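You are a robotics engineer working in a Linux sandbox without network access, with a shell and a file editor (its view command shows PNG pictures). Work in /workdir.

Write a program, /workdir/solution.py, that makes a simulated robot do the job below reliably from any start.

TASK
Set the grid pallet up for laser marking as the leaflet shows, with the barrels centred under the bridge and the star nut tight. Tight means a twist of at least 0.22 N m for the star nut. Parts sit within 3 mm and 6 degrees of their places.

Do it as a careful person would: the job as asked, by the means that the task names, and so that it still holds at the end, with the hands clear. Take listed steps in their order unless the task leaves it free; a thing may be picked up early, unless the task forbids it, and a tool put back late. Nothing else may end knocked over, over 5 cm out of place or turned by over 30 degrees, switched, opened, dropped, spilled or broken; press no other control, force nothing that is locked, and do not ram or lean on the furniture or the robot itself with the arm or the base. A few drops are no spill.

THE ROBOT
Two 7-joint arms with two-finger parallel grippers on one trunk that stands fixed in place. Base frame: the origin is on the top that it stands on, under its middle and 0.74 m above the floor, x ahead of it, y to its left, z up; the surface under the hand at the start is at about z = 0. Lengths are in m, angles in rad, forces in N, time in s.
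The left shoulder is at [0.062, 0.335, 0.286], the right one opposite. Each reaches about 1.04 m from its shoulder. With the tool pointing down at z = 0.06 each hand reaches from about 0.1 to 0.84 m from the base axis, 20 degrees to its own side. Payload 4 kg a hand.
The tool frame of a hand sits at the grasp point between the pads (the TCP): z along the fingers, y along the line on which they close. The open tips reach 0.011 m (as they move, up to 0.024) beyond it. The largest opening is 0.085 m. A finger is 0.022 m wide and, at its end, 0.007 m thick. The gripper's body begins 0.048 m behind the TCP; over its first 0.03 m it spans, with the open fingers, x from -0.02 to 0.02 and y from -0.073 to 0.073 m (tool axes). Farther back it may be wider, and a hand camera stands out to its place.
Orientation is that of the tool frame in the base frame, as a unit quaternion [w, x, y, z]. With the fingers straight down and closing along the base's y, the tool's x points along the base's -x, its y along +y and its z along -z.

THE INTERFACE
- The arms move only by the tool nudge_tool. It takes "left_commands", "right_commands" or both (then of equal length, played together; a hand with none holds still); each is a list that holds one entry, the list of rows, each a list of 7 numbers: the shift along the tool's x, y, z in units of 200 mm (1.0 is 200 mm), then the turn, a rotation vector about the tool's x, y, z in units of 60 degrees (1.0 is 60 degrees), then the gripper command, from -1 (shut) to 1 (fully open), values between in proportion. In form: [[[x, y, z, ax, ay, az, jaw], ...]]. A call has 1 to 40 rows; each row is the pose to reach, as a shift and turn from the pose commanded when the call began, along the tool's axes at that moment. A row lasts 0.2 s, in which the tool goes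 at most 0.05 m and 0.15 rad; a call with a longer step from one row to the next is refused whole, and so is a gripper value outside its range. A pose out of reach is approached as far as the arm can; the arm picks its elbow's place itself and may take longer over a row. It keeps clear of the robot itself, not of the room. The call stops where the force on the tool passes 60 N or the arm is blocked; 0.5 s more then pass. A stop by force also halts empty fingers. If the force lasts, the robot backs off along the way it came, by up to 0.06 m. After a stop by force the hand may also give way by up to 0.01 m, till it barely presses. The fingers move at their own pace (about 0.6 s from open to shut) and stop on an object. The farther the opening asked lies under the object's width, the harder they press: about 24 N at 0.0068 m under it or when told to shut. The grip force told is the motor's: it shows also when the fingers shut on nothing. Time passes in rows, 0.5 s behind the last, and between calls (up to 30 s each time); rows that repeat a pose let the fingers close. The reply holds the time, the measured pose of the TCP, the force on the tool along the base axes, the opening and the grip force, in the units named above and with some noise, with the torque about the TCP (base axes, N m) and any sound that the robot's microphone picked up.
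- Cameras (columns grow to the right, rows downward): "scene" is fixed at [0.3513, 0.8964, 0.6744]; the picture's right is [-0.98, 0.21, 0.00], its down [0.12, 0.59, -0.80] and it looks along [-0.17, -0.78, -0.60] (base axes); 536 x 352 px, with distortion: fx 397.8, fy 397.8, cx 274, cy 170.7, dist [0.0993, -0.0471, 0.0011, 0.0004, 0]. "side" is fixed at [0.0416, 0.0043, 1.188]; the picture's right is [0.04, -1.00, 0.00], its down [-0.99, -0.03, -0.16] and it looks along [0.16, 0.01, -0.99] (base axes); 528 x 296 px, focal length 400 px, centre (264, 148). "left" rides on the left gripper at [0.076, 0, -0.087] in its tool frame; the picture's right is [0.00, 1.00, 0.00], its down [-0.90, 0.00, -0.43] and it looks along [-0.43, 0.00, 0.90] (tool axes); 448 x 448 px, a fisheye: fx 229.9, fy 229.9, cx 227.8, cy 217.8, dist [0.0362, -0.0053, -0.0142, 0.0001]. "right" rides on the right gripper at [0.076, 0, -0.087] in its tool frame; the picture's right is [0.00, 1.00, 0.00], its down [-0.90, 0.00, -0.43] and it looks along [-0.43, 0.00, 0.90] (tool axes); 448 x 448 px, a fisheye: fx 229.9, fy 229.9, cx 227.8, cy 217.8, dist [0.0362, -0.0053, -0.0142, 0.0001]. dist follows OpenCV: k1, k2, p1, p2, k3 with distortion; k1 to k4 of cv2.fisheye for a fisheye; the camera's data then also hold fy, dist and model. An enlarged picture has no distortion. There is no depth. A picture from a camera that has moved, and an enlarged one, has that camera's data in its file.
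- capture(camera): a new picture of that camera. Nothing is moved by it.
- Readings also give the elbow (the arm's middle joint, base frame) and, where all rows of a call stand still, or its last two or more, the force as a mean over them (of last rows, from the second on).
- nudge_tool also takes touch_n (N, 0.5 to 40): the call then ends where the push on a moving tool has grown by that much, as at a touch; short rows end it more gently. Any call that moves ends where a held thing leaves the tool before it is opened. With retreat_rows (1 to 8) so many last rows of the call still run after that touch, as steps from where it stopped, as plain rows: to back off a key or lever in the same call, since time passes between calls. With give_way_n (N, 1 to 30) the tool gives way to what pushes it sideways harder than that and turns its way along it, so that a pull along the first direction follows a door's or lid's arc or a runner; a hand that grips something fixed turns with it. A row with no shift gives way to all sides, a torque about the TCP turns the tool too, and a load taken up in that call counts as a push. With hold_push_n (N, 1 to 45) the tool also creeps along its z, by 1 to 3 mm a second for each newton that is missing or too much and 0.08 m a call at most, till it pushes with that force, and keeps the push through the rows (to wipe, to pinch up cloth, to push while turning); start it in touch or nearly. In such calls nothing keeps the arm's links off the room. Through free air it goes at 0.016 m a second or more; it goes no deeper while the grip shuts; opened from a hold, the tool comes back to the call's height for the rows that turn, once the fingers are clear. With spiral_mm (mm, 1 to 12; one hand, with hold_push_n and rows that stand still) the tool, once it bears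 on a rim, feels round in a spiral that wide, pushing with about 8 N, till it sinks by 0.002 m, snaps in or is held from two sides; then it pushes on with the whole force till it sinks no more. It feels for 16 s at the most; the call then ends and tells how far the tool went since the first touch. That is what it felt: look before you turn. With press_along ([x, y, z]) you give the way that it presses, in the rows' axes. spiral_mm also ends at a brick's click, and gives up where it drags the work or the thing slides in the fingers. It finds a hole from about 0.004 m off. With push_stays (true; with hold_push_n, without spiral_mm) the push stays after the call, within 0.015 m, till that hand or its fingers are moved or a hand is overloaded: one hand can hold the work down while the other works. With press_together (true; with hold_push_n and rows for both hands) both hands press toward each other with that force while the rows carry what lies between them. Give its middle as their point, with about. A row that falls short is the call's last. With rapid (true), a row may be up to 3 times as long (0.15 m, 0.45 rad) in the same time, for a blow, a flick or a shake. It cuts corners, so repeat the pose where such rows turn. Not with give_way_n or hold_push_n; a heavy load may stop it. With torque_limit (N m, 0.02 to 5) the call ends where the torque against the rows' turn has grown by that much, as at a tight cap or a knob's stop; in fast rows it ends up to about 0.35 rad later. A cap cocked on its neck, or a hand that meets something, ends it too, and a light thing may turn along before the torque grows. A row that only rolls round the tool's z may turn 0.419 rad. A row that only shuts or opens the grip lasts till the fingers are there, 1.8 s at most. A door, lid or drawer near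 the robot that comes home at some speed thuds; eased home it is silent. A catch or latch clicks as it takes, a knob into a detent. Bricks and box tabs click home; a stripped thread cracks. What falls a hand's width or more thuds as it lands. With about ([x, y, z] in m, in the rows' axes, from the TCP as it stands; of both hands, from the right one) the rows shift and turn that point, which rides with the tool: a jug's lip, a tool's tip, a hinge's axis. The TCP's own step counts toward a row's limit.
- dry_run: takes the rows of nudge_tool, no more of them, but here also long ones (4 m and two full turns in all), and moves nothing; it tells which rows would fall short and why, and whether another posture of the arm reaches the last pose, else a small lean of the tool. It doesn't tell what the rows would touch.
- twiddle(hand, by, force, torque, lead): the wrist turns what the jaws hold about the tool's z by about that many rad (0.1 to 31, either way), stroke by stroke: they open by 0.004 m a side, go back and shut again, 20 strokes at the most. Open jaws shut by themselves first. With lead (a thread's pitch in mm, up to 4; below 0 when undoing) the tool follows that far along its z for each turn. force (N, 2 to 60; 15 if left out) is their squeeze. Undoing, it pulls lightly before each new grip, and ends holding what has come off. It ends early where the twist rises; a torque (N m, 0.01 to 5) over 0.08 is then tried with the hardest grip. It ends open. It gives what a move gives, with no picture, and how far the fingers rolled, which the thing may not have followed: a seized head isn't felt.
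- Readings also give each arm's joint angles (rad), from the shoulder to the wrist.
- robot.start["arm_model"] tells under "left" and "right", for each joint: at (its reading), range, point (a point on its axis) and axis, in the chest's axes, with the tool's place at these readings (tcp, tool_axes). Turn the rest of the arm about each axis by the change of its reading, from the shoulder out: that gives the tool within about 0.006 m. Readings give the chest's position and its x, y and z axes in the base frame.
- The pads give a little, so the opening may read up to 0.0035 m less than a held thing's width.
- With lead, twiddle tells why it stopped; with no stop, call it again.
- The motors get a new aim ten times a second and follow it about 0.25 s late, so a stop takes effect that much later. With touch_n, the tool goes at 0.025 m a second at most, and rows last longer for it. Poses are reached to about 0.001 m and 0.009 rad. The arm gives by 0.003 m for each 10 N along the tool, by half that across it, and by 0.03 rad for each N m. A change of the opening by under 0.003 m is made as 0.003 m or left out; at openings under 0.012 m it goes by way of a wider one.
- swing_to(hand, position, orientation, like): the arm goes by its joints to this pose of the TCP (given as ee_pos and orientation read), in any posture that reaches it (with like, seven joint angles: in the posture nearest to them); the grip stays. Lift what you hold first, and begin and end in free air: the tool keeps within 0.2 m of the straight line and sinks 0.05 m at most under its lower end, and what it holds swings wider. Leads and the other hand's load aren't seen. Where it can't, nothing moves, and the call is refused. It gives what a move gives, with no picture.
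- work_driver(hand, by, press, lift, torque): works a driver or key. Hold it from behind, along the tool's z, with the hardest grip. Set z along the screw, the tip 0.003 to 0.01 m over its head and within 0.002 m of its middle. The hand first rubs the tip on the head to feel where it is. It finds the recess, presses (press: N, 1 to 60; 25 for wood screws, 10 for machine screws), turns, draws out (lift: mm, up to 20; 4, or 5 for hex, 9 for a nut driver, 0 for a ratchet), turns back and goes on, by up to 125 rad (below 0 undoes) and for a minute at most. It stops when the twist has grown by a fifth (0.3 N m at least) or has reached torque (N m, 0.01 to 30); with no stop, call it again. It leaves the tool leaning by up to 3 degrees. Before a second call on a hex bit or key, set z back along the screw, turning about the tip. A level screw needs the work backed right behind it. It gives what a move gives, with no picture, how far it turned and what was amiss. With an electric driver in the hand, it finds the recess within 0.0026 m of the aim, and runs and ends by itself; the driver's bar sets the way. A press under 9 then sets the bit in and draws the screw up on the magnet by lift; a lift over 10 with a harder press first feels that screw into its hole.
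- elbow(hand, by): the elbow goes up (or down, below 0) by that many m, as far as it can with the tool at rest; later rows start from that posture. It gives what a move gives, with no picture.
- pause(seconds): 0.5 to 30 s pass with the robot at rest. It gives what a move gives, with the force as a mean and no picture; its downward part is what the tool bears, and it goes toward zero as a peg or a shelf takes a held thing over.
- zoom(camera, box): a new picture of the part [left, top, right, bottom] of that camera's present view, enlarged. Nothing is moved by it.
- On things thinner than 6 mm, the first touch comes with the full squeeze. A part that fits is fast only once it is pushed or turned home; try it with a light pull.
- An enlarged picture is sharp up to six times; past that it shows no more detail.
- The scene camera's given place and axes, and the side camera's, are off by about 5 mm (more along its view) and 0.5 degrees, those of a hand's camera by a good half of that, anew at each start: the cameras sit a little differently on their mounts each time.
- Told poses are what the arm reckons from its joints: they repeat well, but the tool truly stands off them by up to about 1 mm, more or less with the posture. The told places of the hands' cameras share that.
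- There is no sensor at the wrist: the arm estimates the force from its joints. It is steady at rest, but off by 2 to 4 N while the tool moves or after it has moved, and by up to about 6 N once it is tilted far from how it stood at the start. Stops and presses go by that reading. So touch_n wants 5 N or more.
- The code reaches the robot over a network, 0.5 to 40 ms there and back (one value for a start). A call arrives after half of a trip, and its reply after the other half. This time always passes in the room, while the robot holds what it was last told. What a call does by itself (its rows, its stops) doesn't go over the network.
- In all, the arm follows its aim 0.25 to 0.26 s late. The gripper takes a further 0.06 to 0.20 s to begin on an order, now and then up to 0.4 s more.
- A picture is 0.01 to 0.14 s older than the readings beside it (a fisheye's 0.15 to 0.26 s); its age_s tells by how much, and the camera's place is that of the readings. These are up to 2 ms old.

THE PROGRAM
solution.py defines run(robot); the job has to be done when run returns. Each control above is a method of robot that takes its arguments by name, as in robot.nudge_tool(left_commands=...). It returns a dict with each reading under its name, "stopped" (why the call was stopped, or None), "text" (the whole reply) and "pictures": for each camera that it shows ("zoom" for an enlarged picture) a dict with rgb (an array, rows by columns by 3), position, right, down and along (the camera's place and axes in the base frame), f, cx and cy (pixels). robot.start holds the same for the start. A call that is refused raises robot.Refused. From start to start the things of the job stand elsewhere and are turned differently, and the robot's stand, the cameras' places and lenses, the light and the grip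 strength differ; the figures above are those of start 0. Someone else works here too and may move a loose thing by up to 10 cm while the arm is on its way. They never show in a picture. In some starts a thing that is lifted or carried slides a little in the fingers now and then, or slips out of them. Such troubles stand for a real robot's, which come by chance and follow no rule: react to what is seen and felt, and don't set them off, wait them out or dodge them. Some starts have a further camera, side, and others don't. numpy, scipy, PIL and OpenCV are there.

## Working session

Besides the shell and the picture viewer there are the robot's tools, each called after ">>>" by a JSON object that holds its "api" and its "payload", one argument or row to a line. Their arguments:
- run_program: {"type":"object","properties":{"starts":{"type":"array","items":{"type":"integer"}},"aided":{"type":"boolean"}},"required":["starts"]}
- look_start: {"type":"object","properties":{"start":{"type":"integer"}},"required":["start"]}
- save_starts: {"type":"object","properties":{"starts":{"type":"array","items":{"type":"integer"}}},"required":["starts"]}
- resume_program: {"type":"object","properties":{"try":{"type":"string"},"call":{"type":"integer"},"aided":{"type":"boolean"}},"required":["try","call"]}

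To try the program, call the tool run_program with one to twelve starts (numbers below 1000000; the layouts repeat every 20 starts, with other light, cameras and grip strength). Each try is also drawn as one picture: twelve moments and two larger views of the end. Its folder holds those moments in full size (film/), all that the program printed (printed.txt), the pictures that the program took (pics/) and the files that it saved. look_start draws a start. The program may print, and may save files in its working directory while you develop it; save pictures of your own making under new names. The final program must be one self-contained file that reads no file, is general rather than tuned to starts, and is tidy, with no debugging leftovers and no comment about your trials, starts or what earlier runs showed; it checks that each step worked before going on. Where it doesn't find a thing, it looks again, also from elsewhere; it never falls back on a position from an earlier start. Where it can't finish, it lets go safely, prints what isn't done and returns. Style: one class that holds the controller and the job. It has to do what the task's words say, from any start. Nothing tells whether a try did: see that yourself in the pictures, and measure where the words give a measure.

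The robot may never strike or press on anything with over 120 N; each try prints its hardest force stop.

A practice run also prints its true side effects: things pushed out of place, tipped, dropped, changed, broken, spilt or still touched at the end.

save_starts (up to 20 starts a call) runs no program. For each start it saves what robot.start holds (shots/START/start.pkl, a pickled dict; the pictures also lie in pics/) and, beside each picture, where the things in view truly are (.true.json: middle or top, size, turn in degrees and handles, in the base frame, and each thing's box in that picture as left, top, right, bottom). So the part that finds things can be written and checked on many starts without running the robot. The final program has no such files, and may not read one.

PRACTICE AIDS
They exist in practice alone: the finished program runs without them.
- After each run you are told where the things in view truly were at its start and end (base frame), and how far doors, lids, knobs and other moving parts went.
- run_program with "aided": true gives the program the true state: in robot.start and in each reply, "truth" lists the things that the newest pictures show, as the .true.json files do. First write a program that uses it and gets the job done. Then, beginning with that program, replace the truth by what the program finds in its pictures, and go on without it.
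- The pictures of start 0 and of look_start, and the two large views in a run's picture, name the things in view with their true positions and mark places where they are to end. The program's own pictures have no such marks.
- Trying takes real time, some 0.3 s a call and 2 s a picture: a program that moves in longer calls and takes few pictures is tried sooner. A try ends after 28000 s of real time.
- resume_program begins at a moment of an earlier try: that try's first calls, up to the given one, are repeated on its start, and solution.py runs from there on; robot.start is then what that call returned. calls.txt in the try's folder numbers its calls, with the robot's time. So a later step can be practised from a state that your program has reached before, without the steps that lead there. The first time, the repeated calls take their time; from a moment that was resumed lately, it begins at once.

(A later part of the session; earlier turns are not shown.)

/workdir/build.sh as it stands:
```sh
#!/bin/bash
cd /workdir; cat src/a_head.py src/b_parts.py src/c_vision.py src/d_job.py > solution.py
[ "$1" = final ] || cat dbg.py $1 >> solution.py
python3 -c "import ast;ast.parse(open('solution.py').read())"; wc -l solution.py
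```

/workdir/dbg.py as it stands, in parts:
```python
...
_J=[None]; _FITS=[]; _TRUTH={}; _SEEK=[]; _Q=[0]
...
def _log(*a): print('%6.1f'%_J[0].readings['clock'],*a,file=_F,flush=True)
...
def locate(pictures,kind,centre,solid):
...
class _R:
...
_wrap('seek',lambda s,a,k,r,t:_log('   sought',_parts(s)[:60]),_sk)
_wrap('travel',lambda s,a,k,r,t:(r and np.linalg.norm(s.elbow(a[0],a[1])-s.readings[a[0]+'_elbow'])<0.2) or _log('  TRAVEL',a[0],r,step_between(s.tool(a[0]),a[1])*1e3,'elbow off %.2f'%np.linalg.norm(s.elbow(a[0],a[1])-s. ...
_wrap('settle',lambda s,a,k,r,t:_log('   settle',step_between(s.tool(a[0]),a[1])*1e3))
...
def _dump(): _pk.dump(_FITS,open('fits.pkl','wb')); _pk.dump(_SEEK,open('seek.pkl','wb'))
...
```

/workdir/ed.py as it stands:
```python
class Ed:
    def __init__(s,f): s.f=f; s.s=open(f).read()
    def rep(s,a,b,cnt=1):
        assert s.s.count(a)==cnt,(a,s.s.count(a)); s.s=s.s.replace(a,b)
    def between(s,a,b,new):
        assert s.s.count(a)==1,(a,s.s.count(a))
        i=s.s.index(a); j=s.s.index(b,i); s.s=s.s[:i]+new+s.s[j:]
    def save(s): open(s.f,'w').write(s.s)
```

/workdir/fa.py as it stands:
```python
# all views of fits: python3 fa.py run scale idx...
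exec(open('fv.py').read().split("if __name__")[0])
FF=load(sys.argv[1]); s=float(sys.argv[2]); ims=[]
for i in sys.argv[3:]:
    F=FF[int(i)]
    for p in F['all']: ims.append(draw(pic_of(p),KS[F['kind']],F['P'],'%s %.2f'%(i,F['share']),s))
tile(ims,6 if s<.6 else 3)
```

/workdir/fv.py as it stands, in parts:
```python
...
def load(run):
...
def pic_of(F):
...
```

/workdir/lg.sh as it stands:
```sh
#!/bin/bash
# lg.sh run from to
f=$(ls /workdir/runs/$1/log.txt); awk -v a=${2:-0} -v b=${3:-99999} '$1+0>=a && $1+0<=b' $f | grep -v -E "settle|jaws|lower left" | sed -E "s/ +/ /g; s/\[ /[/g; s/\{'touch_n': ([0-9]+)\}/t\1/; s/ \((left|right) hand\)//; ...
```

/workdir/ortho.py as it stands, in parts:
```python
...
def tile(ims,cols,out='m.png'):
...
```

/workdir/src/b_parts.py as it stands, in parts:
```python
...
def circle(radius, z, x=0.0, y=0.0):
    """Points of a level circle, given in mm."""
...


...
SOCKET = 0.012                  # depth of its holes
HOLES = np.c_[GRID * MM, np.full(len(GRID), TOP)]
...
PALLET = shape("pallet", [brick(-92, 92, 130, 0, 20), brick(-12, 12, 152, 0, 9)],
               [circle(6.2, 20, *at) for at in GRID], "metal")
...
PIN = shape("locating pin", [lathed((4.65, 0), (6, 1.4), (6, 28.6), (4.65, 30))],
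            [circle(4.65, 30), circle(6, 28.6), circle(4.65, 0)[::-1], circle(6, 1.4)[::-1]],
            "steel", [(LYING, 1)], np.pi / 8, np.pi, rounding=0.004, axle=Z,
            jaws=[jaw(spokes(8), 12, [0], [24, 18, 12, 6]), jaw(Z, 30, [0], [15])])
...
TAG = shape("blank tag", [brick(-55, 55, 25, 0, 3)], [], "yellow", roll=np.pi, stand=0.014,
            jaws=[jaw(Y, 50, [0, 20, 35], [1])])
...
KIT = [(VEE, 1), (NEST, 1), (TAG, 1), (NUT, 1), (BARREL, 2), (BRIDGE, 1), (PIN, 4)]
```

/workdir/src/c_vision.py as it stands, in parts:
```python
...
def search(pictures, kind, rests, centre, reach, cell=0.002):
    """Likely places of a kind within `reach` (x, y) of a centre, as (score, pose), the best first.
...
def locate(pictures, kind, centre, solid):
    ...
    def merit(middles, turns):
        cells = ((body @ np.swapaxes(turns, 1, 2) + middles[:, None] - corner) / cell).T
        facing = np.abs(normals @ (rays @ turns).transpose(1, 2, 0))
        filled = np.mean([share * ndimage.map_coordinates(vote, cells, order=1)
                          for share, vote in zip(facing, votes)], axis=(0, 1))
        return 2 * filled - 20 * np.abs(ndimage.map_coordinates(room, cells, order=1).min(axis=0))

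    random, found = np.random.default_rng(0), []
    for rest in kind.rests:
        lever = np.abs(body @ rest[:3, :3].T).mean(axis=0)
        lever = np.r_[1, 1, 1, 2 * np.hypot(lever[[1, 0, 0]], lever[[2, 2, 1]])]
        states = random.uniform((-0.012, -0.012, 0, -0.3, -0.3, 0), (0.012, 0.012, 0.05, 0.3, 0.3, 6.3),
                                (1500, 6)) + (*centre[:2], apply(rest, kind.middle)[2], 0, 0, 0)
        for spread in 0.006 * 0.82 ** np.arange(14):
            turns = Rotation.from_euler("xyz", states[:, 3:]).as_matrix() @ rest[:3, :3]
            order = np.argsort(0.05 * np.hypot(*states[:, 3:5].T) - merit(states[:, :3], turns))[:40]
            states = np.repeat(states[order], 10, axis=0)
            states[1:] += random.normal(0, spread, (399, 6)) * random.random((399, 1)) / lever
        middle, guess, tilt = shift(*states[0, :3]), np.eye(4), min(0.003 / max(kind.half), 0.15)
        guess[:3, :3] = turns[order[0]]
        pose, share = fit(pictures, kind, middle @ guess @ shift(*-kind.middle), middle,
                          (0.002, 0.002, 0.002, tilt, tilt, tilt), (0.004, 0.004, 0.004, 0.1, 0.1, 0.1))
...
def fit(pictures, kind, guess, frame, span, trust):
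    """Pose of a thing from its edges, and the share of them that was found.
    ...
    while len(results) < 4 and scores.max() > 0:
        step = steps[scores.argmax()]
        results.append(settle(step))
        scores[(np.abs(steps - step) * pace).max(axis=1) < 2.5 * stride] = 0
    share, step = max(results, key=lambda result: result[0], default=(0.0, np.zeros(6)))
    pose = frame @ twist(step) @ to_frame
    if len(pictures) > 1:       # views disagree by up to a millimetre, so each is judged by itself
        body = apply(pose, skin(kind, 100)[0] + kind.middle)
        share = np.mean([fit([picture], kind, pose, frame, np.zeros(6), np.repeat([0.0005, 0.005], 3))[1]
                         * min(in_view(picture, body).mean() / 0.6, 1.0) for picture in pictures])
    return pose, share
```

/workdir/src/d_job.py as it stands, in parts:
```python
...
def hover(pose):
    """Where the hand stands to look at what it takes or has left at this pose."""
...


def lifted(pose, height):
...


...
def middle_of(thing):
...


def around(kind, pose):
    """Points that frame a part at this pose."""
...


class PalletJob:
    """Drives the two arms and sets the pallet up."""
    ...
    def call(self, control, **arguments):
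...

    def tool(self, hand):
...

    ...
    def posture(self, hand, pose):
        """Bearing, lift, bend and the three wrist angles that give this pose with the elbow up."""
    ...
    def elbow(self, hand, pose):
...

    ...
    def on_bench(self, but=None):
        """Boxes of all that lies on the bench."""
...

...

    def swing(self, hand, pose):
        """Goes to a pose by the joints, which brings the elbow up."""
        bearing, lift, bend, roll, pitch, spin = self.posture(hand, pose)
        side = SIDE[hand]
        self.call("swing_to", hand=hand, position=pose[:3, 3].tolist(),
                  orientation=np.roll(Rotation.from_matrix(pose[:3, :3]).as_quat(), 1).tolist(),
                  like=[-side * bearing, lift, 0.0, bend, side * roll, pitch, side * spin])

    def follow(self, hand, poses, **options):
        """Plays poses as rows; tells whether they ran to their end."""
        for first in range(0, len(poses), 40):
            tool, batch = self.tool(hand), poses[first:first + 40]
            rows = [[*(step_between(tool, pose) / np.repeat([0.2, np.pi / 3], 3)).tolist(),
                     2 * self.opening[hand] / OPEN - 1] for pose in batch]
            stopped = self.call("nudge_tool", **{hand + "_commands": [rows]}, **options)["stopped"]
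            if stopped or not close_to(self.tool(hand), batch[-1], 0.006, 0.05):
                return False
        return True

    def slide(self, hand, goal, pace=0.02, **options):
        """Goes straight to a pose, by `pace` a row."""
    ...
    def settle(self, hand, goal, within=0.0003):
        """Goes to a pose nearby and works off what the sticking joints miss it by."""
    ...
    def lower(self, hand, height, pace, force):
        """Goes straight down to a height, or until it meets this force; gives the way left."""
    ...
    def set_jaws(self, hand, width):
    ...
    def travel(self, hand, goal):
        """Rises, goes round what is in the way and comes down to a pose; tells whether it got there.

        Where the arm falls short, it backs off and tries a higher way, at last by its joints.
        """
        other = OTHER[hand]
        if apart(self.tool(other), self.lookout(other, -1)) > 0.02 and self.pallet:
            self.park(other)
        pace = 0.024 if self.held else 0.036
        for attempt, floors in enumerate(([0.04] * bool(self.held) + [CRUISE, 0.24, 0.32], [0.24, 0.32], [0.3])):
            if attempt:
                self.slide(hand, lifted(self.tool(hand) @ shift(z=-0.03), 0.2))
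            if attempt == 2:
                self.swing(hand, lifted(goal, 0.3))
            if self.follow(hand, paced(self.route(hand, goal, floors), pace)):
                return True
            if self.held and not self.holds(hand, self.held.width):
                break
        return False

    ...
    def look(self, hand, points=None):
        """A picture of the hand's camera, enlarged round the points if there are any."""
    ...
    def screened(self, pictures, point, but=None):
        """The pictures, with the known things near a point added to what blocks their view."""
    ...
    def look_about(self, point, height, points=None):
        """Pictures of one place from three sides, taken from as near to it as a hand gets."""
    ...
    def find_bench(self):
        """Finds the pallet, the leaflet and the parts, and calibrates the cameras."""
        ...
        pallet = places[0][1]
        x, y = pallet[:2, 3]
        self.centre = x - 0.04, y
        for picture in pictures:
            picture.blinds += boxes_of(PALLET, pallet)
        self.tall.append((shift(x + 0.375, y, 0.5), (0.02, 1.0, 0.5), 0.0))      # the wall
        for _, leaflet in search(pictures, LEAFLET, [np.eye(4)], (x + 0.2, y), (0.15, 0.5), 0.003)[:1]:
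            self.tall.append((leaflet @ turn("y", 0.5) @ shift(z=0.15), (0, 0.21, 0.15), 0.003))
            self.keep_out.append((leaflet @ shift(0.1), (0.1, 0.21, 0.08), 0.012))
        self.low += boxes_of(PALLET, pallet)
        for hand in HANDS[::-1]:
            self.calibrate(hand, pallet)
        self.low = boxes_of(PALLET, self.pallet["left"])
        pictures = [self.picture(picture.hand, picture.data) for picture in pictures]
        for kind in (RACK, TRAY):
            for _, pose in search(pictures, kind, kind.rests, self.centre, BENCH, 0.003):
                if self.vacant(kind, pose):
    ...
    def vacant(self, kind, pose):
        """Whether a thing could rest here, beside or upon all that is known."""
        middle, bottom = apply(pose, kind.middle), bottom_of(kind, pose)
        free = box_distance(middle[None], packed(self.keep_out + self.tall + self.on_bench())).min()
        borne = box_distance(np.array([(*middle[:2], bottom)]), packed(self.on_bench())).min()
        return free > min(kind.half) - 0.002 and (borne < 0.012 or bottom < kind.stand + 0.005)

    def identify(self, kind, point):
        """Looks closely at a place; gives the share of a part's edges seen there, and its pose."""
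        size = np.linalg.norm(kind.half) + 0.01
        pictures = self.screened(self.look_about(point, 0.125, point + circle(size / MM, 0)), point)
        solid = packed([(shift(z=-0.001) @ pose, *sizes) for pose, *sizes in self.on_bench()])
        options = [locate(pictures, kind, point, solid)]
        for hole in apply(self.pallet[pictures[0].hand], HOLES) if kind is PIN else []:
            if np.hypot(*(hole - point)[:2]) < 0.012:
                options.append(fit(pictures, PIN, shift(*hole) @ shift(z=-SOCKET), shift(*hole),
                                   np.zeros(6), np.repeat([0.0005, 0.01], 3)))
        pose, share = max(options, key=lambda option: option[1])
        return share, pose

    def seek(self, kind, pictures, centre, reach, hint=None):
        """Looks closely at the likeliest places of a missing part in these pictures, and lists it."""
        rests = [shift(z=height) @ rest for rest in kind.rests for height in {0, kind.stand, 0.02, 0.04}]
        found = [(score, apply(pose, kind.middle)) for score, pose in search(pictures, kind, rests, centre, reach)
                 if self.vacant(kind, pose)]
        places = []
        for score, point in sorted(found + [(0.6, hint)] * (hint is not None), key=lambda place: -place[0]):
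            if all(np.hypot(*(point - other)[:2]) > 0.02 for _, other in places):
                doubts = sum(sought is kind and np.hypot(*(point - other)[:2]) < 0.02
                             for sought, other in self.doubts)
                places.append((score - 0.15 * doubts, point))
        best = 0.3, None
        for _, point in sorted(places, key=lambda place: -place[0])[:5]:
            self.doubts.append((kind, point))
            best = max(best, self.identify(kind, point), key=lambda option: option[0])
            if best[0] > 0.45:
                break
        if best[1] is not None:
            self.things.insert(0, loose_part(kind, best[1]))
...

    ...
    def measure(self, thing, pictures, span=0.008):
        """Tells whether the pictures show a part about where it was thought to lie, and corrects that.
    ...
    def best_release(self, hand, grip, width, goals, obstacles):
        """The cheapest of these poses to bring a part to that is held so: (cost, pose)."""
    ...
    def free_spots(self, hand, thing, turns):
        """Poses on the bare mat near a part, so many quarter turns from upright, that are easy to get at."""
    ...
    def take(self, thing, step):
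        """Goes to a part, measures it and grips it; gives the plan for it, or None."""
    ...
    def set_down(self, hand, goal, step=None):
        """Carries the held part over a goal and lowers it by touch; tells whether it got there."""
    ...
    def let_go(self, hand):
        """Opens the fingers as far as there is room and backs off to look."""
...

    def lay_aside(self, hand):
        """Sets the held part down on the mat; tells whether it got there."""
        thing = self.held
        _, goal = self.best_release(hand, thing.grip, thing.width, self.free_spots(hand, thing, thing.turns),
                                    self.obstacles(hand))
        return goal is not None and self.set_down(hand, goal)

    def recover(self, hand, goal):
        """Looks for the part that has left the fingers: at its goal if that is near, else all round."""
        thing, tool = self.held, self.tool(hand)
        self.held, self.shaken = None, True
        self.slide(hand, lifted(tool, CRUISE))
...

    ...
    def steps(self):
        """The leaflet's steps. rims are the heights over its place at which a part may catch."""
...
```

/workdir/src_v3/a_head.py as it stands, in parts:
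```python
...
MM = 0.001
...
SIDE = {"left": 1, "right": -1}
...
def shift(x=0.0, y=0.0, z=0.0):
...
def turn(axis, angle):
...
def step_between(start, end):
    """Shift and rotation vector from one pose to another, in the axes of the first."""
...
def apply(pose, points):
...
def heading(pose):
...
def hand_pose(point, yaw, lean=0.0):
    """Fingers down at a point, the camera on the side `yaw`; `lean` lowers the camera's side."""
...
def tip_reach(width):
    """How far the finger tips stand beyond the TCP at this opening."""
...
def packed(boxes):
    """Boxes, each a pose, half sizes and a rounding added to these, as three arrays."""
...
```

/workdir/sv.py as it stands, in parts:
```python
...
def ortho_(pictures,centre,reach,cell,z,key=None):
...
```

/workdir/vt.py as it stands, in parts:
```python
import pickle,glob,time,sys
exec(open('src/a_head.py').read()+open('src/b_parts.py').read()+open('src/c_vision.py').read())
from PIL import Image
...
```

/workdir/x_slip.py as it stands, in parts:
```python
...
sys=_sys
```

```bash
cd /workdir && cat > t2.py <<'E'
exec(open('fv.py').read().split("if __name__")[0])
for run,ids in (('021_start131',(23,24,25,28)),('021_start132',(16,22))):
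  FF=load(run); S=pickle.load(open('runs/%s/seek.pkl'%run,'rb'))[0]
  for i in ids:
    F=FF[i]; out=''
    for p in F['all']:
        pic=pic_of(p); m=shift(*apply(F['P'],PIN.middle))
        P,sh=fit([pic],PIN,F['P'],m,(.002,.002,0,0,0,0),(.002,.002,.0001,.01,.01,.02)); pal=S['pallet'][p['hand']]
        pic.blinds=[]; Q,s2=fit([pic],PALLET,pal,m,(.002,.002,0,0,0,0),(.002,.002,.0001,.001,.001,.002))
        out+=' | f%d %s %.2f pal %s %.2f'%(pic.f,(apply(P,PIN.middle)-m[:3,3])[:2]*1e3,sh,(Q-pal)[:2,3]*1e3,s2)
    print(i,F['hand'],out)
E
python3 t2.py; python3 fa.py 021_start132 0.55 16 22 51 67
```

```text
23 left  | f1322 [0.64 1.31] 0.59 pal [0.18 1.48] 0.89 | f1318 [-0.01  0.  ] 0.61 pal [-0.82  0.51] 0.98 | f1324 [ 1.42 -0.36] 0.47 pal [ 0.46 -0.3 ] 0.98
24 right  | f1309 [-0.24 -1.61] 0.18 pal [0. 0.] 0.00 | f1309 [ 0.11 -0.6 ] 0.11 pal [-0.4  -0.66] 0.98 | f1313 [ 0.36 -0.2 ] 0.16 pal [0. 0.] 0.00
25 right  | f1301 [0.57 0.75] 0.74 pal [ 0.76 -0.18] 0.98 | f1311 [ 0.23 -0.07] 0.67 pal [-0.33 -0.78] 0.98 | f1320 [-0.22  0.14] 0.78 pal [-0.53  0.16] 0.98
28 right  | f1318 [0.42 0.76] 0.44 pal [ 0.65 -0.21] 0.97 | f1307 [ 0.8  -0.14] 0.39 pal [-0.38 -0.78] 0.91 | f1318 [-0.01  0.03] 0.59 pal [-0.36  0.33] 0.98
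16 right  | f1322 [1.51 1.37] 0.55 pal [0.76 0.1 ] 0.80 | f1324 [ 0.26 -0.29] 0.41 pal [-0.23 -0.4 ] 0.74 | f1322 [-0.02  0.07] 0.55 pal [-0.02  0.48] 0.72
22 right  | f1220 [0.46 0.56] 0.63 pal [0.45 0.12] 0.92 | f1209 [ 0.32 -0.22] 0.64 pal [-0.35 -0.47] 0.90 | f1206 [-0.03  0.03] 0.82 pal [-0.42  0.34] 0.90
```

View /workdir/m.png

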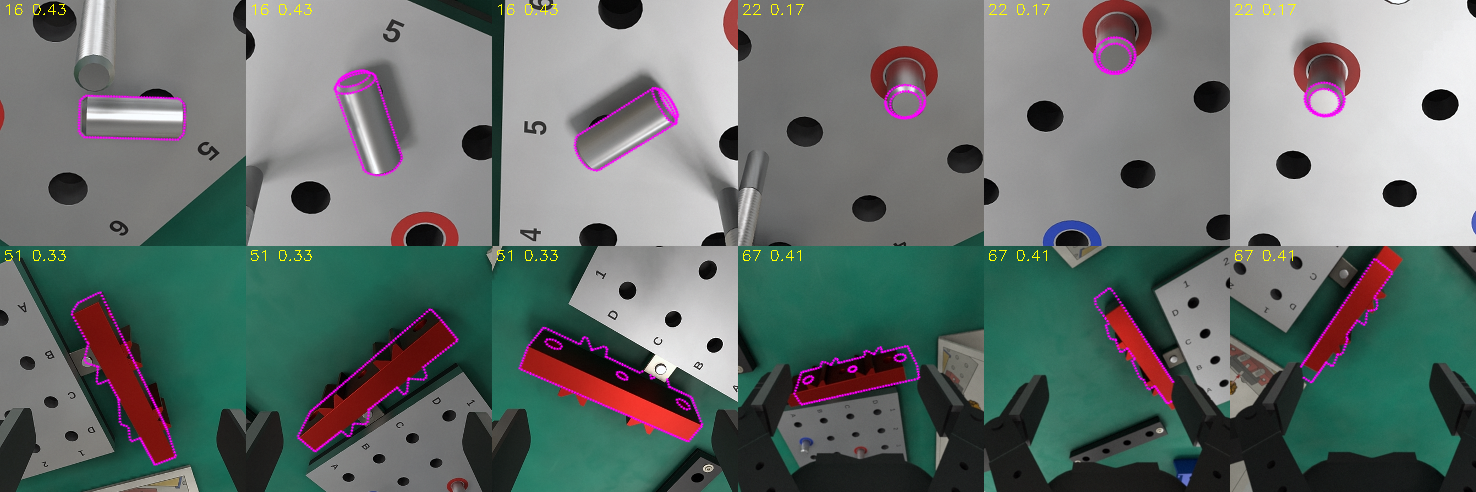

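```bash
cd /workdir && python3 - <<'E'
from ed import Ed
e=Ed('src/c_vision.py')
e.rep('''        share = np.mean([fit([picture], kind, pose, frame, np.zeros(6), np.repeat([0.0005, 0.005], 3))[1]
''','''        span, trust = (0.0015, 0.0015, 0, 0, 0, 0), (0.001, 0.001, 0.0005, 0.01, 0.01, 0.01)
        share = np.mean([fit([picture], kind, pose, frame, span, trust)[1]
''')
e.rep('''    for rest in kind.rests:
        lever''','''    for rest, half_turn in itertools.product(kind.rests, (0, np.pi)):
        lever''')
e.rep('''        states = random.uniform((-0.012, -0.012, 0, -0.3, -0.3, 0), (0.012, 0.012, 0.05, 0.3, 0.3, 6.3),
                                (1500, 6)) + (*centre[:2], apply(rest, kind.middle)[2], 0, 0, 0)
''','''        states = random.uniform((-0.012, -0.012, 0, -0.3, -0.3, 0), (0.012, 0.012, 0.05, 0.3, 0.3, np.pi),
                                (1000, 6)) + (*centre[:2], apply(rest, kind.middle)[2], 0, 0, half_turn)
''')
e.save()
E
time python3 sk4.py
```

```text
vee block 
  good 48(132#57) 51 52 58 62 63 69 
  off   
  none 4 10 13 16 24 29 29 30 34 36(132#67)
plate nest 
  good 62 63 70 70 72 73 73 77 77 
  off   
  none 20
blank tag 
  good 87 88 90 90 90 90 91 92 93 93 93 93 94 94 95 96 
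  off   
  none 
star nut 
  good 65 74 75 83 87 
  off  27(d6 e8) 
  none 
sensor barrel 
  good 49(d4) 55 56 58 58 68 68 69 70 
  off  36(d28 e25) 
  none 2 2 3 6 13 16 17 19 20 23 25 31
clamp bridge 
  good 74 78 79 80 81 81 83 
  off   
  none 14 28 30 47(120#89)
locating pin 
  good 32(131#25) 39(132#22) 51 53 54 55 58 61 68 71 
  off  13(131#24 e46) 21(131#30 e3) 49(d12 e15) 
  none 0 6 9 11 11 11 12 16 25 25 30 31 32
real	5m41.439s
user	11m6.234s
sys	0m5.179s
```

```bash
cd /workdir && ./lg.sh 021_start120 720 1100 200 | grep -v "pallet share" | grep -v "TRAVEL.*True" | sed 's/q7.*//; s/clamp bridge//' | head -48; python3 fa.py 021_start120 0.55 89
```

```text
 726.7 fit#69 nk tag x3 share 0.88 step [0. 0. -0.2 -0.1 1. -0.8] [310.5 20.1 43.4] yaw -88.8 tilt 0.6| true [310. 19. 44.] yaw -89.0 tilt 0
 726.7 fit#70 barrel x3 share 0.78 step [1. -0. -0.3 -1.4 1. 0.4] [392. -69.8 52.9] yaw 0.1 tilt 0.2| true [391. -70. 53.] yaw -90.0 tilt 90
 726.7 fit#71 barrel x3 share 0.75 step [0.2 -0.1 -0.3 -3. -2.3 -4.9] [389.9 -10. 53.3] yaw -0.1 tilt 0.5| true [389. -10. 53.] yaw -90.0 tilt 90
 726.7 plan  DETOUR [160. -59.] cost 1.7 left lean -0.00>0.22 w 20 open 40 grip [33.9 0. 30.4] 
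 731.6 fit#72 bridge share 0.81 step [0.3 0.2 -0.1 -0.5 0.1 -11.9] [410.3 -66.1 62.2] yaw -94.8 tilt 12.8| true [410. -67. 61.] yaw 85.0 tilt 13
 731.6 plan  DETOUR [160. -59.] cost 1.6 left lean -0.00>0.22 w 20 open 40 grip [33.9 0. 30.4] 
 733.9 nudge t8 -> [408.1 -93.9 90.1] F [-1.5, -0.4, -0.6] w 40.0 
 738.6 fit#73 bridge share 0.66 step [0.3 -0.3 -0.1 -0.2 0.1 3.9] [410.1 -66.2 62.1] yaw -94.3 tilt 12.8| true [410. -67. 61.] yaw 85.0 tilt 13
 744.7 fit#74 bridge share 0.80 step [-0.3 -0. -0. 0.6 -15.8 0.4] [160. -59.1 33.4] yaw -67.6 tilt 0.5| true [160. -59. 33.] yaw 112.0 tilt 1
 745.8 nudge t6 -> row 8: TOUCH [172.9 -90.1 30.8] F [0.2, -0.6, 1.1] w 20.0 
 752.6 fit#75 bridge share 0.77 step [-0.2 0. -0.2 -1.3 -0.6 -1.3] [159.8 -59. 9.3] yaw -67.6 tilt 0.1| true [160. -59. 10.] yaw 112.0 tilt 0
 752.6 plan  FINAL cost 0.4 left lean -0.00>0.00 w 20 open 40 grip [0. 0. 30.8] 
 755.8 fit#76 bridge share 0.75 step [0.3 -0.2 -0.1 -0.8 -0.3 -1.1] [160.1 -59.2 9.3] yaw -67.6 tilt 0.1| true [160. -59. 10.] yaw 112.0 tilt 0
 755.8 plan  FINAL cost 0.4 left lean -0.00>0.00 w 20 open 40 grip [0. 0. 30.8] 
 757.7 nudge t8 -> [160.1 -59.7 31.1] F [-0.3, -1.2, -0.6] w 40.3 
 762.2 fit#77 bridge share 0.78 step [0.1 -0.5 0. 0. 0.6 -0.2] [159.8 -59.3 9.3] yaw -67.7 tilt 0.1| true [160. -59. 10.] yaw 112.0 tilt 0
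 763.4 nudge {} -> row 5: the held thing left the tool [218.8 -67.2 81.9] F [-0.6, -0.4, -1.0] w 0.0 
 764.9 TRAVEL left False [22.9 -172.8 -45.4 -0.7 -1.9 281.6] elbow off 0.01
 764.9 SLIP  tool [218.8 -67.2 81.9]
 766.2 LOST  at [390.6 -39.7 62.5]
 791.2 SEEK#2  truth [([156, -71, 10], 115.0, 90)]
 814.7 locate#78 bridge at [156.8 -71.2 10. ] share 0.73 [157.1 -70.9 10.6] yaw 114.7 tilt 91.6| true [156. -71. 10.] yaw 115.0 tilt 90
 814.7 sought br[157 -70 10]T2 nu[149 -190 12]
 814.7 REVIEW
 833.0 fit#79 nk tag x3 share 0.86 step [0. -0.4 0.2 1.6 -3.4 0. ] [310.5 19.8 43.6] yaw -88.8 tilt 0.8| true [310. 19. 44.] yaw -89.0 tilt 0
 833.0 fit#80 barrel x3 share 0.78 step [-0.1 -0.1 -0.4 -0.9 4.3 0.4] [391.9 -69.9 52.5] yaw 0.1 tilt 0.3| true [391. -70. 53.] yaw -90.0 tilt 90
 833.0 fit#81 barrel x3 share 0.79 step [-0.1 0.1 -0.3 -2.3 4.4 7. ] [389.8 -9.9 53.1] yaw 0.3 tilt 0.5| true [390. -10. 53.] yaw -90.0 tilt 90
 833.0 plan  DETOUR [156.4 -67.8] cost 4.6 left lean 0.60>-0.97 w 10 open 30 grip [10.2 20. 14. ] 
 840.0 fit#82 bridge share 0.71 step [-0.8 0.3 -0.1 -0.4 -0.2 2.5] [156.3 -70.5 9.9] yaw -65.2 tilt 90.0| true [156. -71. 10.] yaw 115.0 tilt 90
 840.0 plan  DETOUR [156.4 -67.8] cost 4.2 left lean 0.60>-0.97 w 10 open 30 grip [10.2 20. 14. ] 
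 842.7 nudge t8 -> [156.7 -81.6 29.8] F [0.6, -0.5, -0.2] w 30.0 
 847.4 fit#83 bridge share 0.77 step [-0.6 -0.6 0.1 0.4 -0.2 3.6] [155.7 -70.2 9.9] yaw -65.0 tilt 90.0| true [156. -71. 10.] yaw 115.0 tilt 90
 856.0 fit#84 bridge share 0.84 step [-0.5 0.2 1. 1.5 -1.9 0.2] [159.7 -59.1 72.5] yaw -45.6 tilt 89.8| true [159. -60. 73.] yaw 162.0 tilt 90
 857.1 nudge t6 -> row 9: TOUCH [179.9 -63.3 56.5] F [2.2, 2.1, 0.9] w 10.0 
 864.0 fit#85 bridge share 0.14 step [-3.2 -2.5 0. -0.3 0.1 -32.4] [156.8 -61.5 47. ] yaw -107.8 tilt 90.0| true [115. -33. 10.] yaw -39.0 tilt 90
 878.6 fit#86 bridge x3 share 0.17 step [-16.1 2.5 0.6 -11. -10.9 -278.6] [143.9 -56.5 47.6] yaw -53.3 tilt 90.2| true [115. -33. 10.] yaw -39.0 tilt 90
 878.6 LOST  at [160. -59. 47.]
 891.6 SEEK#3  truth [([115, -33, 10], -39.0, 90)]
 906.7 locate#87 bridge at [246. -229. 47.] share 0.12 [282.4 -238. 9.7] yaw -73.4 tilt 6.7| true [115. -33. 10.] yaw -39.0 tilt 90
 924.4 locate#88 bridge at [262. -211. 47.] share 0.22 [277.3 -241.4 11.1] yaw -89.3 tilt 1.8| true [115. -33. 10.] yaw -39.0 tilt 90
 943.1 locate#89 bridge at [160. -59. 47.] share 0.46 [123.1 -38.1 15.2] yaw 140.7 tilt 74.8| true [115. -33. 10.] yaw -39.0 tilt 90
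 943.1 sought br[123 -38 15]T2t nu[149 -190 12]
 943.1 plan  DETOUR [160. -49.5] cost 5.6 left lean 0.60>-0.97 w 10 open 30 grip [-10.2 20. 14. ] 
 951.6 fit#90 bridge share 0.32 step [-5.7 0.7 -0. 0.1 0.2 -5.5] [117.3 -37.4 15.2] yaw 140.3 tilt 74.8| true [115. -33. 10.] yaw -39.0 tilt 90
 951.6 plan  DETOUR [160. -49.5] cost 5.4 left lean 0.60>-0.97 w 10 open 30 grip [-10.2 20. 14. ] 
 954.3 nudge t8 -> [133.7 -40.6 34.7] F [1.8, 0.0, 1.1] w 30.0 
 959.0 fit#91 bridge share 0.46 step [-3.2 -0.7 0. 0.1 -0.3 5.3] [120.6 -37.3 15.6] yaw 141.0 tilt 90.0| true [116. -33. 10.] yaw -39.0 tilt 91
 967.8 fit#92 bridge share 0.46 step [0.2 -0.6 0.5 -1.5 2.5 4.1] [159.7 -58.7 72.7] yaw 36.0 tilt 90.2| true [151. -60. 66.] yaw 5.0 tilt 90
```

View /workdir/m.png

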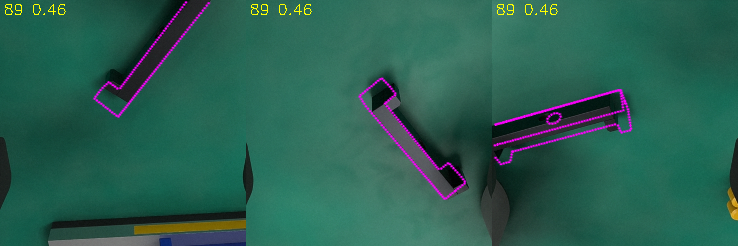

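```bash
cd /workdir && ./lg.sh 021_start131 1262 1500 200 | grep -v "pallet share" | grep -v "TRAVEL.*True" | sed 's/q7.*//; s/star nut//' | head -24; ./lg.sh 021_start131 960 980 200| grep -v "pallet share"; cat > sk5.py <<'E'
exec(open('sv.py').read().split("if __name__")[0])
S=pickle.load(open(glob.glob('runs/%s*/seek.pkl'%sys.argv[1])[0],'rb')); ims=[]
for i in sys.argv[2:]:
    s=S[int(i)]; k={k.name:k for k,_ in KIT}[s['kind']]; P=[pic_of(p) for p in s['pics']]; cell=max(s['reach'])/250
    a=ortho_(P,s['centre'],s['reach'],cell,0.02); b=ortho_(P,s['centre'],s['reach'],cell,0.02,k.colour); ims+=[a,b]
    print([(round(float(sc),2),np.int32(apply(p,k.middle)*1e3)) for sc,p in search(P,k,k.rests,s['centre'],s['reach'])[:4]])
tile(ims,2)
E
grep SEEK runs/021_start131/log.txt | grep nut | head -3 | cut -c1-100
```

```text
1264.5 INJECT  row 13 of 14
1264.5 TRAVEL right False [0.3 0.8 -0.8 4.8 0.8 3.5] elbow off 0.17
1264.5 SLIP  tool [389. -238.8 136.5]
1265.5 LOST  at [389.9 -239.9 84.5]
1280.5 SEEK#8  truth [([490, -396, 17], 169.0, 90)]
1294.0 locate#101 ar nut at [389.9 -239.9 84.5] share 0.00 [390.9 -239.2 12.3] yaw 92.7 tilt 0.4| true [490. -396. 17.] yaw 169.0 tilt 90
1294.0 sought 
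1294.0 REVIEW
1311.5 fit#102 nk tag x3 share 0.77 step [0.2 -0.8 0. 11.7 1.1 -3.5] [310.3 -180. 44. ] yaw 90.2 tilt 1.5| true [310. -180. 44.] yaw 90.0 tilt 0
1311.5 fit#103 barrel x3 share 0.70 step [0.1 0.2 0.1 1. 1.4 0.2] [390.4 -270.2 53.3] yaw 179.9 tilt 0.2| true [391. -271. 53.] yaw 90.0 tilt 90
1311.5 fit#104 barrel x3 share 0.74 step [0.2 0.1 0.2 0.4 -1.5 0.7] [390.2 -210.5 53.3] yaw -0.0 tilt 0.2| true [390. -211. 53.] yaw -90.0 tilt 90
1311.5 fit#105 bridge x3 share 0.77 step [-0.6 0.5 -0.8 1.1 -8.6 0.4] [389. -239.3 62. ] yaw -89.8 tilt 0.5| true [389. -240. 62.] yaw 90.0 tilt 0
1351.8 SEEK#9  truth [([490, -396, 17], 169.0, 90)]
1351.8 sought 
1388.3 SEEK#10  truth [([490, -396, 17], 169.0, 90)]
1388.3 sought 
1424.7 SEEK#11  truth [([490, -396, 17], 169.0, 90)]
1424.7 sought 
1461.0 SEEK#12  truth [([490, -396, 17], 169.0, 90)]
1477.8 locate#106 ar nut at [647. -642. 17.3] share 0.00 [692.4 -664.6 34.6] yaw 80.9 tilt 98.4| true [490. -396. 17.] yaw 169.0 tilt 90
1477.8 sought 
 963.4 fit#67 e nest share 0.76 step [-0.7 0.1 0. -0. 0.5 3. ] [309.7 -180.4 33.2] yaw -89.9 tilt 0.0| true [309. -180. 33.] yaw -90.0 tilt 0
 963.4 PUT plate nest tries 7
 963.4 plan blank tag FINAL cost 2.3 right lean -0.12>-0.12 w 50 open 70 grip [1.8 0. 16.8] q7 -2.5 2.4 cpu 0.1
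 967.4 TRAVEL right True [0.3 0. -0.8 1.2 -3.2 4.3] elbow off 0.30
 968.4 fit#68 nk tag share 0.85 step [1.2 0.6 0.4 -0.8 -0. 0.2] [290.2 -453.4 15.9] yaw -90.0 tilt 0.0| true [290. -453. 16.] yaw -90.0 tilt 0
 968.4 plan blank tag FINAL cost 2.1 right lean -0.12>-0.12 w 50 open 70 grip [1.8 0. 16.8] q7 -2.5 2.4 cpu 0.1
 970.4 nudge t8 -> [289.5 -455. 31.2] F [-1.4, -0.3, 3.3] w 69.9 
 975.4 fit#69 nk tag share 0.91 step [-0.2 0.3 0. 0.1 -0.8 -0.4] [289.9 -453.6 16. ] yaw -90.0 tilt 0.0| true [290. -453. 16.] yaw -90.0 tilt 0
 975.4 nudge {} -> row 3: the held thing left the tool [290. -455.7 51.3] F [1.8, -2.3, 1.3] w 21.7 
 976.6 SLIP blank tag tool [290. -455.7 51.3]
 978.3 LOST blank tag at [309.9 -179.9 43.5]
 979.7 TRAVEL right True [-0.1 -0.8 0. -1.3 1.5 0.6] elbow off 0.24
1280.5 SEEK#8 star nut truth [([490, -396, 17], 169.0, 90)]
1351.8 SEEK#9 star nut truth [([490, -396, 17], 169.0, 90)]
1388.3 SEEK#10 star nut truth [([490, -396, 17], 169.0, 90)]
```

```bash
cd /workdir && python3 sk5.py 021_start131 8 && python3 - <<'E'
import pickle,numpy as np
np.set_printoptions(precision=3,suppress=True)
s=pickle.load(open('/workdir/runs/021_start131/seek.pkl','rb'))[8]
for b in s['out']: print(b[0][:3,3],b[0][:3,0],b[1],b[2])
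E
```

```text
[(0.81, array([ 487, -396,   12], dtype=int32)), (0.8, array([ 487, -396,   12], dtype=int32)), (0.8, array([ 483, -394,   17], dtype=int32))]
[0.06  0.33  0.143] [1. 0. 0.] (0, 0, np.float64(0.14295)) 0.064
[ 0.06  -0.33   0.143] [1. 0. 0.] (0, 0, np.float64(0.14295)) 0.064
[ 0.605 -0.196  0.   ] [1. 0. 0.] (0.1, 0.21, 0.08) 0.012
[0.    0.    0.025] [1. 0. 0.] (0, 0, np.float64(0.025)) 0.05
[-0.08  0.    0.41] [0.97  0.    0.243] (0, 0, np.float64(0.3298484500494129)) 0.025
[-0.012  0.     0.085] [1. 0. 0.] (0.088, 0.03, 0.01) 0.0
[0.06  0.33  0.143] [1. 0. 0.] (0, 0, np.float64(0.14295)) 0.052
[ 0.06  -0.33   0.143] [1. 0. 0.] (0, 0, np.float64(0.14295)) 0.052
[ 0.746 -0.2    0.5  ] [1. 0. 0.] (0.02, 1.0, 0.5) 0.0
[ 0.577 -0.196  0.132] [ 0.878  0.    -0.479] (0, 0.21, 0.15) 0.003
```

View /workdir/m.png

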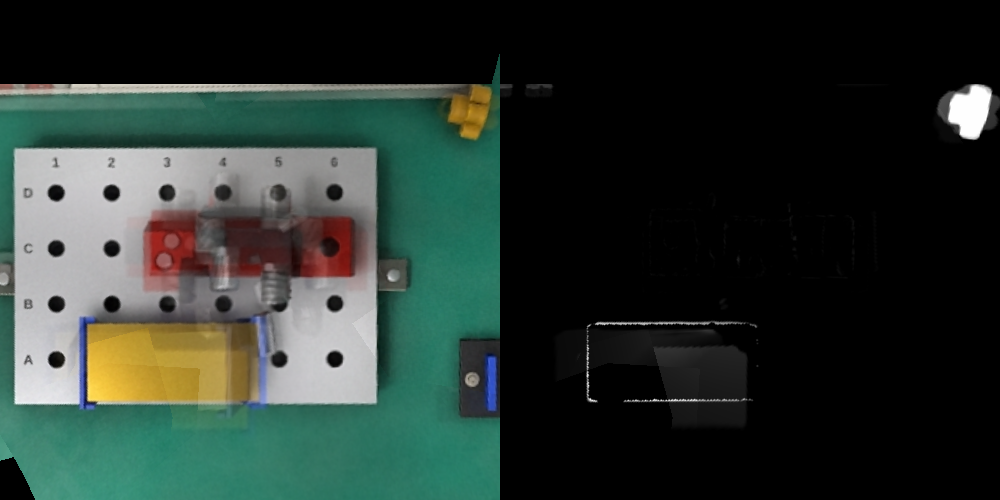

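```bash
cd /workdir && python3 - <<'E'
from ed import Ed
e=Ed('src/d_job.py')
e.rep('self.keep_out.append((leaflet @ shift(0.1), (0.1, 0.21, 0.08), 0.012))','self.keep_out.append((leaflet @ shift(0.105), (0.1, 0.225, 0.08), 0.0))')
e.rep('return free > min(kind.half) - 0.002 and','return free > min(kind.half) / 2 - 0.002 and')
e.between('    def identify(self','    def seek(self','''    def identify(self, kind, point, again=True):
        """Looks closely at a place; gives the share of a part's edges seen there, and its pose."""
        size = np.linalg.norm(kind.half) + 0.01
        pictures = self.screened(self.look_about(point, 0.125, point + circle(size / MM, 0)), point)
        solid = packed([(shift(z=-0.001) @ pose, *sizes) for pose, *sizes in self.on_bench()])
        options = [locate(pictures, kind, point, solid)]
        for hole in apply(self.pallet[pictures[0].hand], HOLES) if kind is PIN else []:
            if np.hypot(*(hole - point)[:2]) < 0.012:
                options.append(fit(pictures, PIN, shift(*hole) @ shift(z=-SOCKET), shift(*hole),
                                   np.zeros(6), np.repeat([0.0005, 0.01], 3)))
        share, pose = max(((share * self.vacant(kind, pose), pose) for pose, share in options),
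                          key=lambda option: option[0])
        middle = apply(pose, kind.middle)
        if again and share > 0.28 and np.hypot(*(middle - point)[:2]) > 0.02:
            return self.identify(kind, middle, False)
        return share, pose

''')
e.rep('best = 0.3, None','best = 0.36, None')
e.rep('''            if attempt == 2:
                self.swing(hand, lifted(goal, 0.3))
''','''            if attempt == 2 and not self.swing(hand, lifted(goal, 0.3)):
                break
''')
e.between('    def swing(self','    def follow(self','''    def swing(self, hand, pose):
        """Goes to a pose by the joints, which brings the elbow up; tells whether there was a way."""
        bearing, lift, bend, roll, pitch, spin = self.posture(hand, pose)
        side = SIDE[hand]
        try:
            self.call("swing_to", hand=hand, position=pose[:3, 3].tolist(),
                      orientation=np.roll(Rotation.from_matrix(pose[:3, :3]).as_quat(), 1).tolist(),
                      like=[-side * bearing, lift, 0.0, bend, side * roll, pitch, side * spin])
        except self.robot.Refused:
            return False
        return True

''')
e.save()
e=Ed('dbg.py')
e.rep("'elbow off %.2f'%np.linalg.norm(s.elbow(a[0],a[1])-s.readings[a[0]+'_elbow'])","'elbow z %.2f off %.2f'%(s.readings[a[0]+'_elbow'][2],np.linalg.norm(s.elbow(a[0],a[1])-s.readings[a[0]+'_elbow']))")
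e.save()
E
cat > x_tag.py <<'E'

def run(robot):
    j=PalletJob(_R(robot)); _J[0]=j
    try:
        j.find_bench(); steps=j.steps(); tag=[t for t in j.things if t.kind is TAG][0]
        plan=j.take(tag,steps[6]); hand=plan.hand; j.lay_aside(hand); j.let_go(hand)
        mid=middle_of(tag); yaw=heading(plan.pick)
        for w in (0,.02,.05,.07,.085):
            j.opening[hand]=w; at=hand_pose((mid[0],mid[1],0.06),heading(j.tool(hand)))@shift(y=.085); j.slide(hand,at); j.set_jaws(hand,w)
            j.settle(hand,hand_pose((*at[:2,3],tip_reach(w)+.003),heading(at))); out=[]
            for dz in (2,1,0,-1,-2,-3):
                j.slide(hand,hand_pose((*at[:2,3],tip_reach(w)+dz*MM),heading(at)),.001); r=j.call('pause',seconds=.5)
                out.append('%.1f:%.1f'%((j.tool(hand)[2,3]-tip_reach(w))*1e3,r[hand+'_wrist_force'][2]))
            _log('TIPS',w,out); j.slide(hand,at)
        for opening,dz,off in itertools.product((.07,.057),(0.8,0,-1,-2),(0,2)):
            j.opening[hand]=.08; pose=tag.pose@hand_pose((0,off*MM,0),0); 
            if abs(step_between(j.tool(hand),pose)[5])>1.6: pose=pose@turn('z',np.pi)
            j.travel(hand,hover(shift(z=.02)@pose)); j.measure(tag,[j.look(hand,around(TAG,tag.pose))],.016)
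            pose=hand_pose((*apply(tag.pose,(0,off*MM,0))[:2],tip_reach(.05)+dz*MM),heading(tag.pose))
            if abs(step_between(j.tool(hand),pose)[5])>1.6: pose=pose@turn('z',np.pi)
            j.opening[hand]=opening; j.settle(hand,shift(z=.015)@pose); left=j.lower(hand,pose[2,3],.003,8); j.set_jaws(hand,0); w=j.readings[hand+'_width']; F=j.readings[hand+'_wrist_force'][2]; z=j.tool(hand)[2,3]
            j.slide(hand,shift(z=.02)@pose,.008); j.slide(hand,shift(z=.02)@pose@shift(.05),.024); j.slide(hand,shift(z=.02)@pose,.024); w2=j.readings[hand+'_width']
            _log('TRY open %d dz %.1f off %d -> left %.1f z %.1f w %.1f F %.1f after %.1f'%(opening*1e3,dz,off,left*1e3,(z-tip_reach(.05))*1e3,w*1e3,F,w2*1e3))
            j.slide(hand,shift(z=.001)@pose,.005); j.set_jaws(hand,.062); j.slide(hand,shift(z=.03)@pose)
    except Exception:
        import traceback; traceback.print_exc(file=_sys.stdout)
    _dump()
E
./build.sh x_tag.py
```

```text
1529 solution.py
```

>>> {"api": "run_program", "payload": {
  "starts": [121,125],
  "aided": true
}}

```text
start 121: the program ran to its end; ended at 499 s after 392 calls; force stops 1, the hardest at 60 N; side effects: none; picture: runs/022_start121/film.png
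truly, at the start (base frame, m): locating pin middle [0.206, 0.264, 0.015], turned -1.0 degrees; locating pin middle [0.143, 0.051, 0.015], turned -96.0 degrees; locating pin middle [0.235, 0.11, 0.015], turned -45.0 degrees; locating pin middle [0.344, 0.23, 0.015], turned -105.0 degrees; sensor barrel middle [0.29, -0.347, 0.018], turned -90.0 degrees; sensor barrel middle [0.29, -0.399, 0.018], turned -90.0 degrees; plate nest middle [0.4, 0.477, 0.013], turned 84.0 degrees; vee block middle [0.478, 0.333, 0.014], turned 25.0 degrees; blank tag middle [0.29, -0.253, 0.016], turned -90.0 degrees; clamp bridge middle [0.21, -0.1, 0.01], turned -99.0 degrees; star nut middle [0.515, -0.38, 0.013], turned 163.0 degrees; leaflet middle [0.606, 0.023, 0.133], turned -84.0 degrees
truly, at the end (base frame, m): locating pin middle [0.206, 0.264, 0.015], turned -1.0 degrees; locating pin middle [0.143, 0.051, 0.015], turned -96.0 degrees; locating pin middle [0.344, 0.23, 0.015], turned -105.0 degrees; sensor barrel middle [0.29, -0.347, 0.018], turned -90.0 degrees; sensor barrel middle [0.29, -0.399, 0.018], turned -90.0 degrees; plate nest middle [0.4, 0.477, 0.013], turned 84.0 degrees; vee block middle [0.478, 0.333, 0.014], turned 25.0 degrees; blank tag middle [0.3, -0.253, 0.016], turned -92.0 degrees; clamp bridge middle [0.21, -0.1, 0.01], turned -99.0 degrees; star nut middle [0.515, -0.38, 0.013], turned 163.0 degrees; leaflet middle [0.606, 0.023, 0.133], turned -84.0 degrees

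start 125: the program ran to its end; ended at 522 s after 427 calls; force stops 0; side effects: none; picture: runs/022_start125/film.png
truly, at the start (base frame, m): locating pin middle [0.159, 0.211, 0.015], turned 159.0 degrees; locating pin middle [0.423, 0.171, 0.015], turned -138.0 degrees; locating pin middle [0.208, 0.379, 0.015], turned -129.0 degrees; locating pin middle [0.161, 0.122, 0.015], turned -19.0 degrees; sensor barrel middle [0.29, -0.347, 0.018], turned -90.0 degrees; sensor barrel middle [0.29, -0.399, 0.018], turned -90.0 degrees; plate nest middle [0.331, 0.253, 0.013], turned -106.0 degrees; vee block middle [0.47, 0.288, 0.014], turned -56.0 degrees; blank tag middle [0.289, -0.261, 0.016], turned -88.0 degrees; clamp bridge middle [0.192, -0.469, 0.01], turned -40.0 degrees; star nut middle [0.418, -0.25, 0.013], turned 52.0 degrees; leaflet middle [0.62, -0.057, 0.133], turned -91.0 degrees
truly, at the end (base frame, m): locating pin middle [0.159, 0.211, 0.015], turned 159.0 degrees; locating pin middle [0.423, 0.171, 0.015], turned -138.0 degrees; locating pin middle [0.208, 0.379, 0.015], turned -129.0 degrees; locating pin middle [0.161, 0.122, 0.015], turned -19.0 degrees; sensor barrel middle [0.29, -0.347, 0.018], turned -90.0 degrees; sensor barrel middle [0.29, -0.399, 0.018], turned -90.0 degrees; plate nest middle [0.331, 0.253, 0.013], turned -106.0 degrees; vee block middle [0.47, 0.288, 0.014], turned -56.0 degrees; blank tag middle [0.311, -0.274, 0.014], turned -93.0 degrees; clamp bridge middle [0.192, -0.469, 0.01], turned -40.0 degrees; star nut middle [0.418, -0.25, 0.013], turned 52.0 degrees; leaflet middle [0.62, -0.057, 0.133], turned -91.0 degrees
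```

```bash
cd /workdir && ./lg.sh 022_start121 100 150 200 | grep -v "pallet share" | head -20; grep -E "TIPS|TRY" runs/022_start121/log.txt | head -9 | cut -c1-150;  ./lg.sh 022_start125 100 135 200 | grep -v "pallet share" | head
```

```text
 101.5 parts bl[480 331 14] ne[404 479 13] ta[290 -252 15] nu[516 -378 12] ba[292 -398 18] ba[292 -346 18] br[212 -98 9] pi[346 231 15] pi[236 109 15] pi[144 51 15] pi[208 265 15]
 101.5 plan blank tag FINAL cost 0.9 left lean -0.00>-0.00 w 50 open 70 grip [0. 0. 15.7] q7 0.4 0.7 cpu 0.1
 110.8 fit#8 nk tag share 0.64 step [-0.2 -0.1 0.1 1. -0. -2.4] [289.8 -253.1 15.6] yaw -90.1 tilt 0.1| true [290. -253. 16.] yaw -90.0 tilt 0
 110.8 plan blank tag FINAL cost 0.5 left lean -0.00>-0.00 w 50 open 70 grip [-0. 0. 15.7] q7 0.4 0.7 cpu 0.0
 112.6 nudge t8 -> [289.9 -253.9 30. ] F [1.1, -1.5, 1.6] w 70.4 
 117.4 fit#9 nk tag share 0.86 step [-0.2 -0. 0. 0.1 -1.2 -3.2] [289.9 -253. 16.1] yaw -90.3 tilt 0.0| true [289. -253. 16.] yaw -90.0 tilt 0
 117.4 ASIDE blank tag
 138.9 TIPS 0 ['2.2:0.2', '1.2:0.6', '0.4:2.3', '0.4:5.4', '0.4:9.6', '0.4:15.5']
 138.9 TIPS 0 ['2.2:0.2', '1.2:0.6', '0.4:2.3', '0.4:5.4', '0.4:9.6', '0.4:15.5']
 155.6 TIPS 0.02 ['2.6:1.9', '0.9:0.8', '0.6:-0.2', '0.5:3.3', '0.5:6.5', '0.5:13.1']
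 173.8 TIPS 0.05 ['2.1:0.6', '1.2:1.0', '0.4:3.1', '0.3:5.0', '0.2:8.5', '0.0:13.6']
 190.7 TIPS 0.07 ['1.8:0.6', '1.8:-0.1', '0.3:3.1', '0.2:4.8', '0.1:8.1', '-0.1:12.2']
 207.4 TIPS 0.085 ['2.9:0.3', '0.6:-0.7', '0.3:1.7', '0.1:4.8', '-0.0:6.8', '-0.0:11.9']
 220.6 TRY open 70 dz 0.8 off 0 -> left 0.5 z 0.9 w 60.0 F 0.9 after 59.2
 241.7 TRY open 70 dz 0.8 off 2 -> left -0.3 z 1.0 w 60.0 F 1.7 after 59.6
 260.1 TRY open 70 dz 0.0 off 0 -> left -0.2 z 0.0 w 59.6 F 4.2 after 59.6
 279.3 TRY open 70 dz 0.0 off 2 -> left 0.2 z -0.1 w 60.0 F 4.5 after 60.0
 102.2 parts bl[472 287 14] ne[334 251 13] ta[290 -262 15] nu[418 -248 12] ba[292 -398 18] ba[292 -346 18] br[194 -468 9] pi[424 171 15] pi[160 123 15] pi[158 209 15] pi[276 361 15]
 102.2 plan blank tag FINAL cost 0.9 left lean -0.00>-0.00 w 50 open 70 grip [0. 0. 15.7] q7 0.4 0.7 cpu 0.1
 111.5 fit#8 nk tag share 0.82 step [-1.5 1.7 0.3 0.7 -0. 30.2] [288.5 -261.3 15.8] yaw -88.3 tilt 0.0| true [289. -261. 16.] yaw -88.0 tilt 0
 111.5 plan blank tag FINAL cost 0.5 left lean -0.00>-0.00 w 50 open 70 grip [-0. 0. 15.7] q7 0.3 0.7 cpu 0.0
 113.4 nudge t8 -> [288.6 -261.1 30.3] F [-0.6, -3.7, 0.2] w 70.3 
 117.9 fit#9 nk tag share 0.88 step [-0.3 0.1 0. -0. -1.4 1. ] [288.5 -260.9 15.7] yaw -88.2 tilt 0.0| true [288. -261. 16.] yaw -88.0 tilt 0
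 117.9 ASIDE blank tag
```

```bash
cd /workdir && python3 - <<'E'
from ed import Ed
e=Ed('src/d_job.py')
e.between('    def lay_aside(self','    def recover(self','''    def lay_aside(self, hand):
        """Sets the held part down on the mat, as low as the fingers allow; tells whether it got there."""
        thing, obstacles = self.held, self.obstacles(hand)
        spots = self.free_spots(hand, thing, thing.turns)
        for height in (0.0, 0.004, 0.008, 0.014):
            _, goal = self.best_release(hand, thing.grip, thing.width, shift(z=height) @ spots, obstacles)
            if goal is not None:
                return self.set_down(hand, goal)
        return False

''')
e.save()
e=Ed('x_tag.py'); e.between("        for w in (0,","        for opening,dz",""); e.rep("(0.8,0,-1,-2),(0,2)","(0.8,-0.5,-2),(0,2)"); e.save()
E
./build.sh x_tag.py
```

```text
1525 solution.py
```

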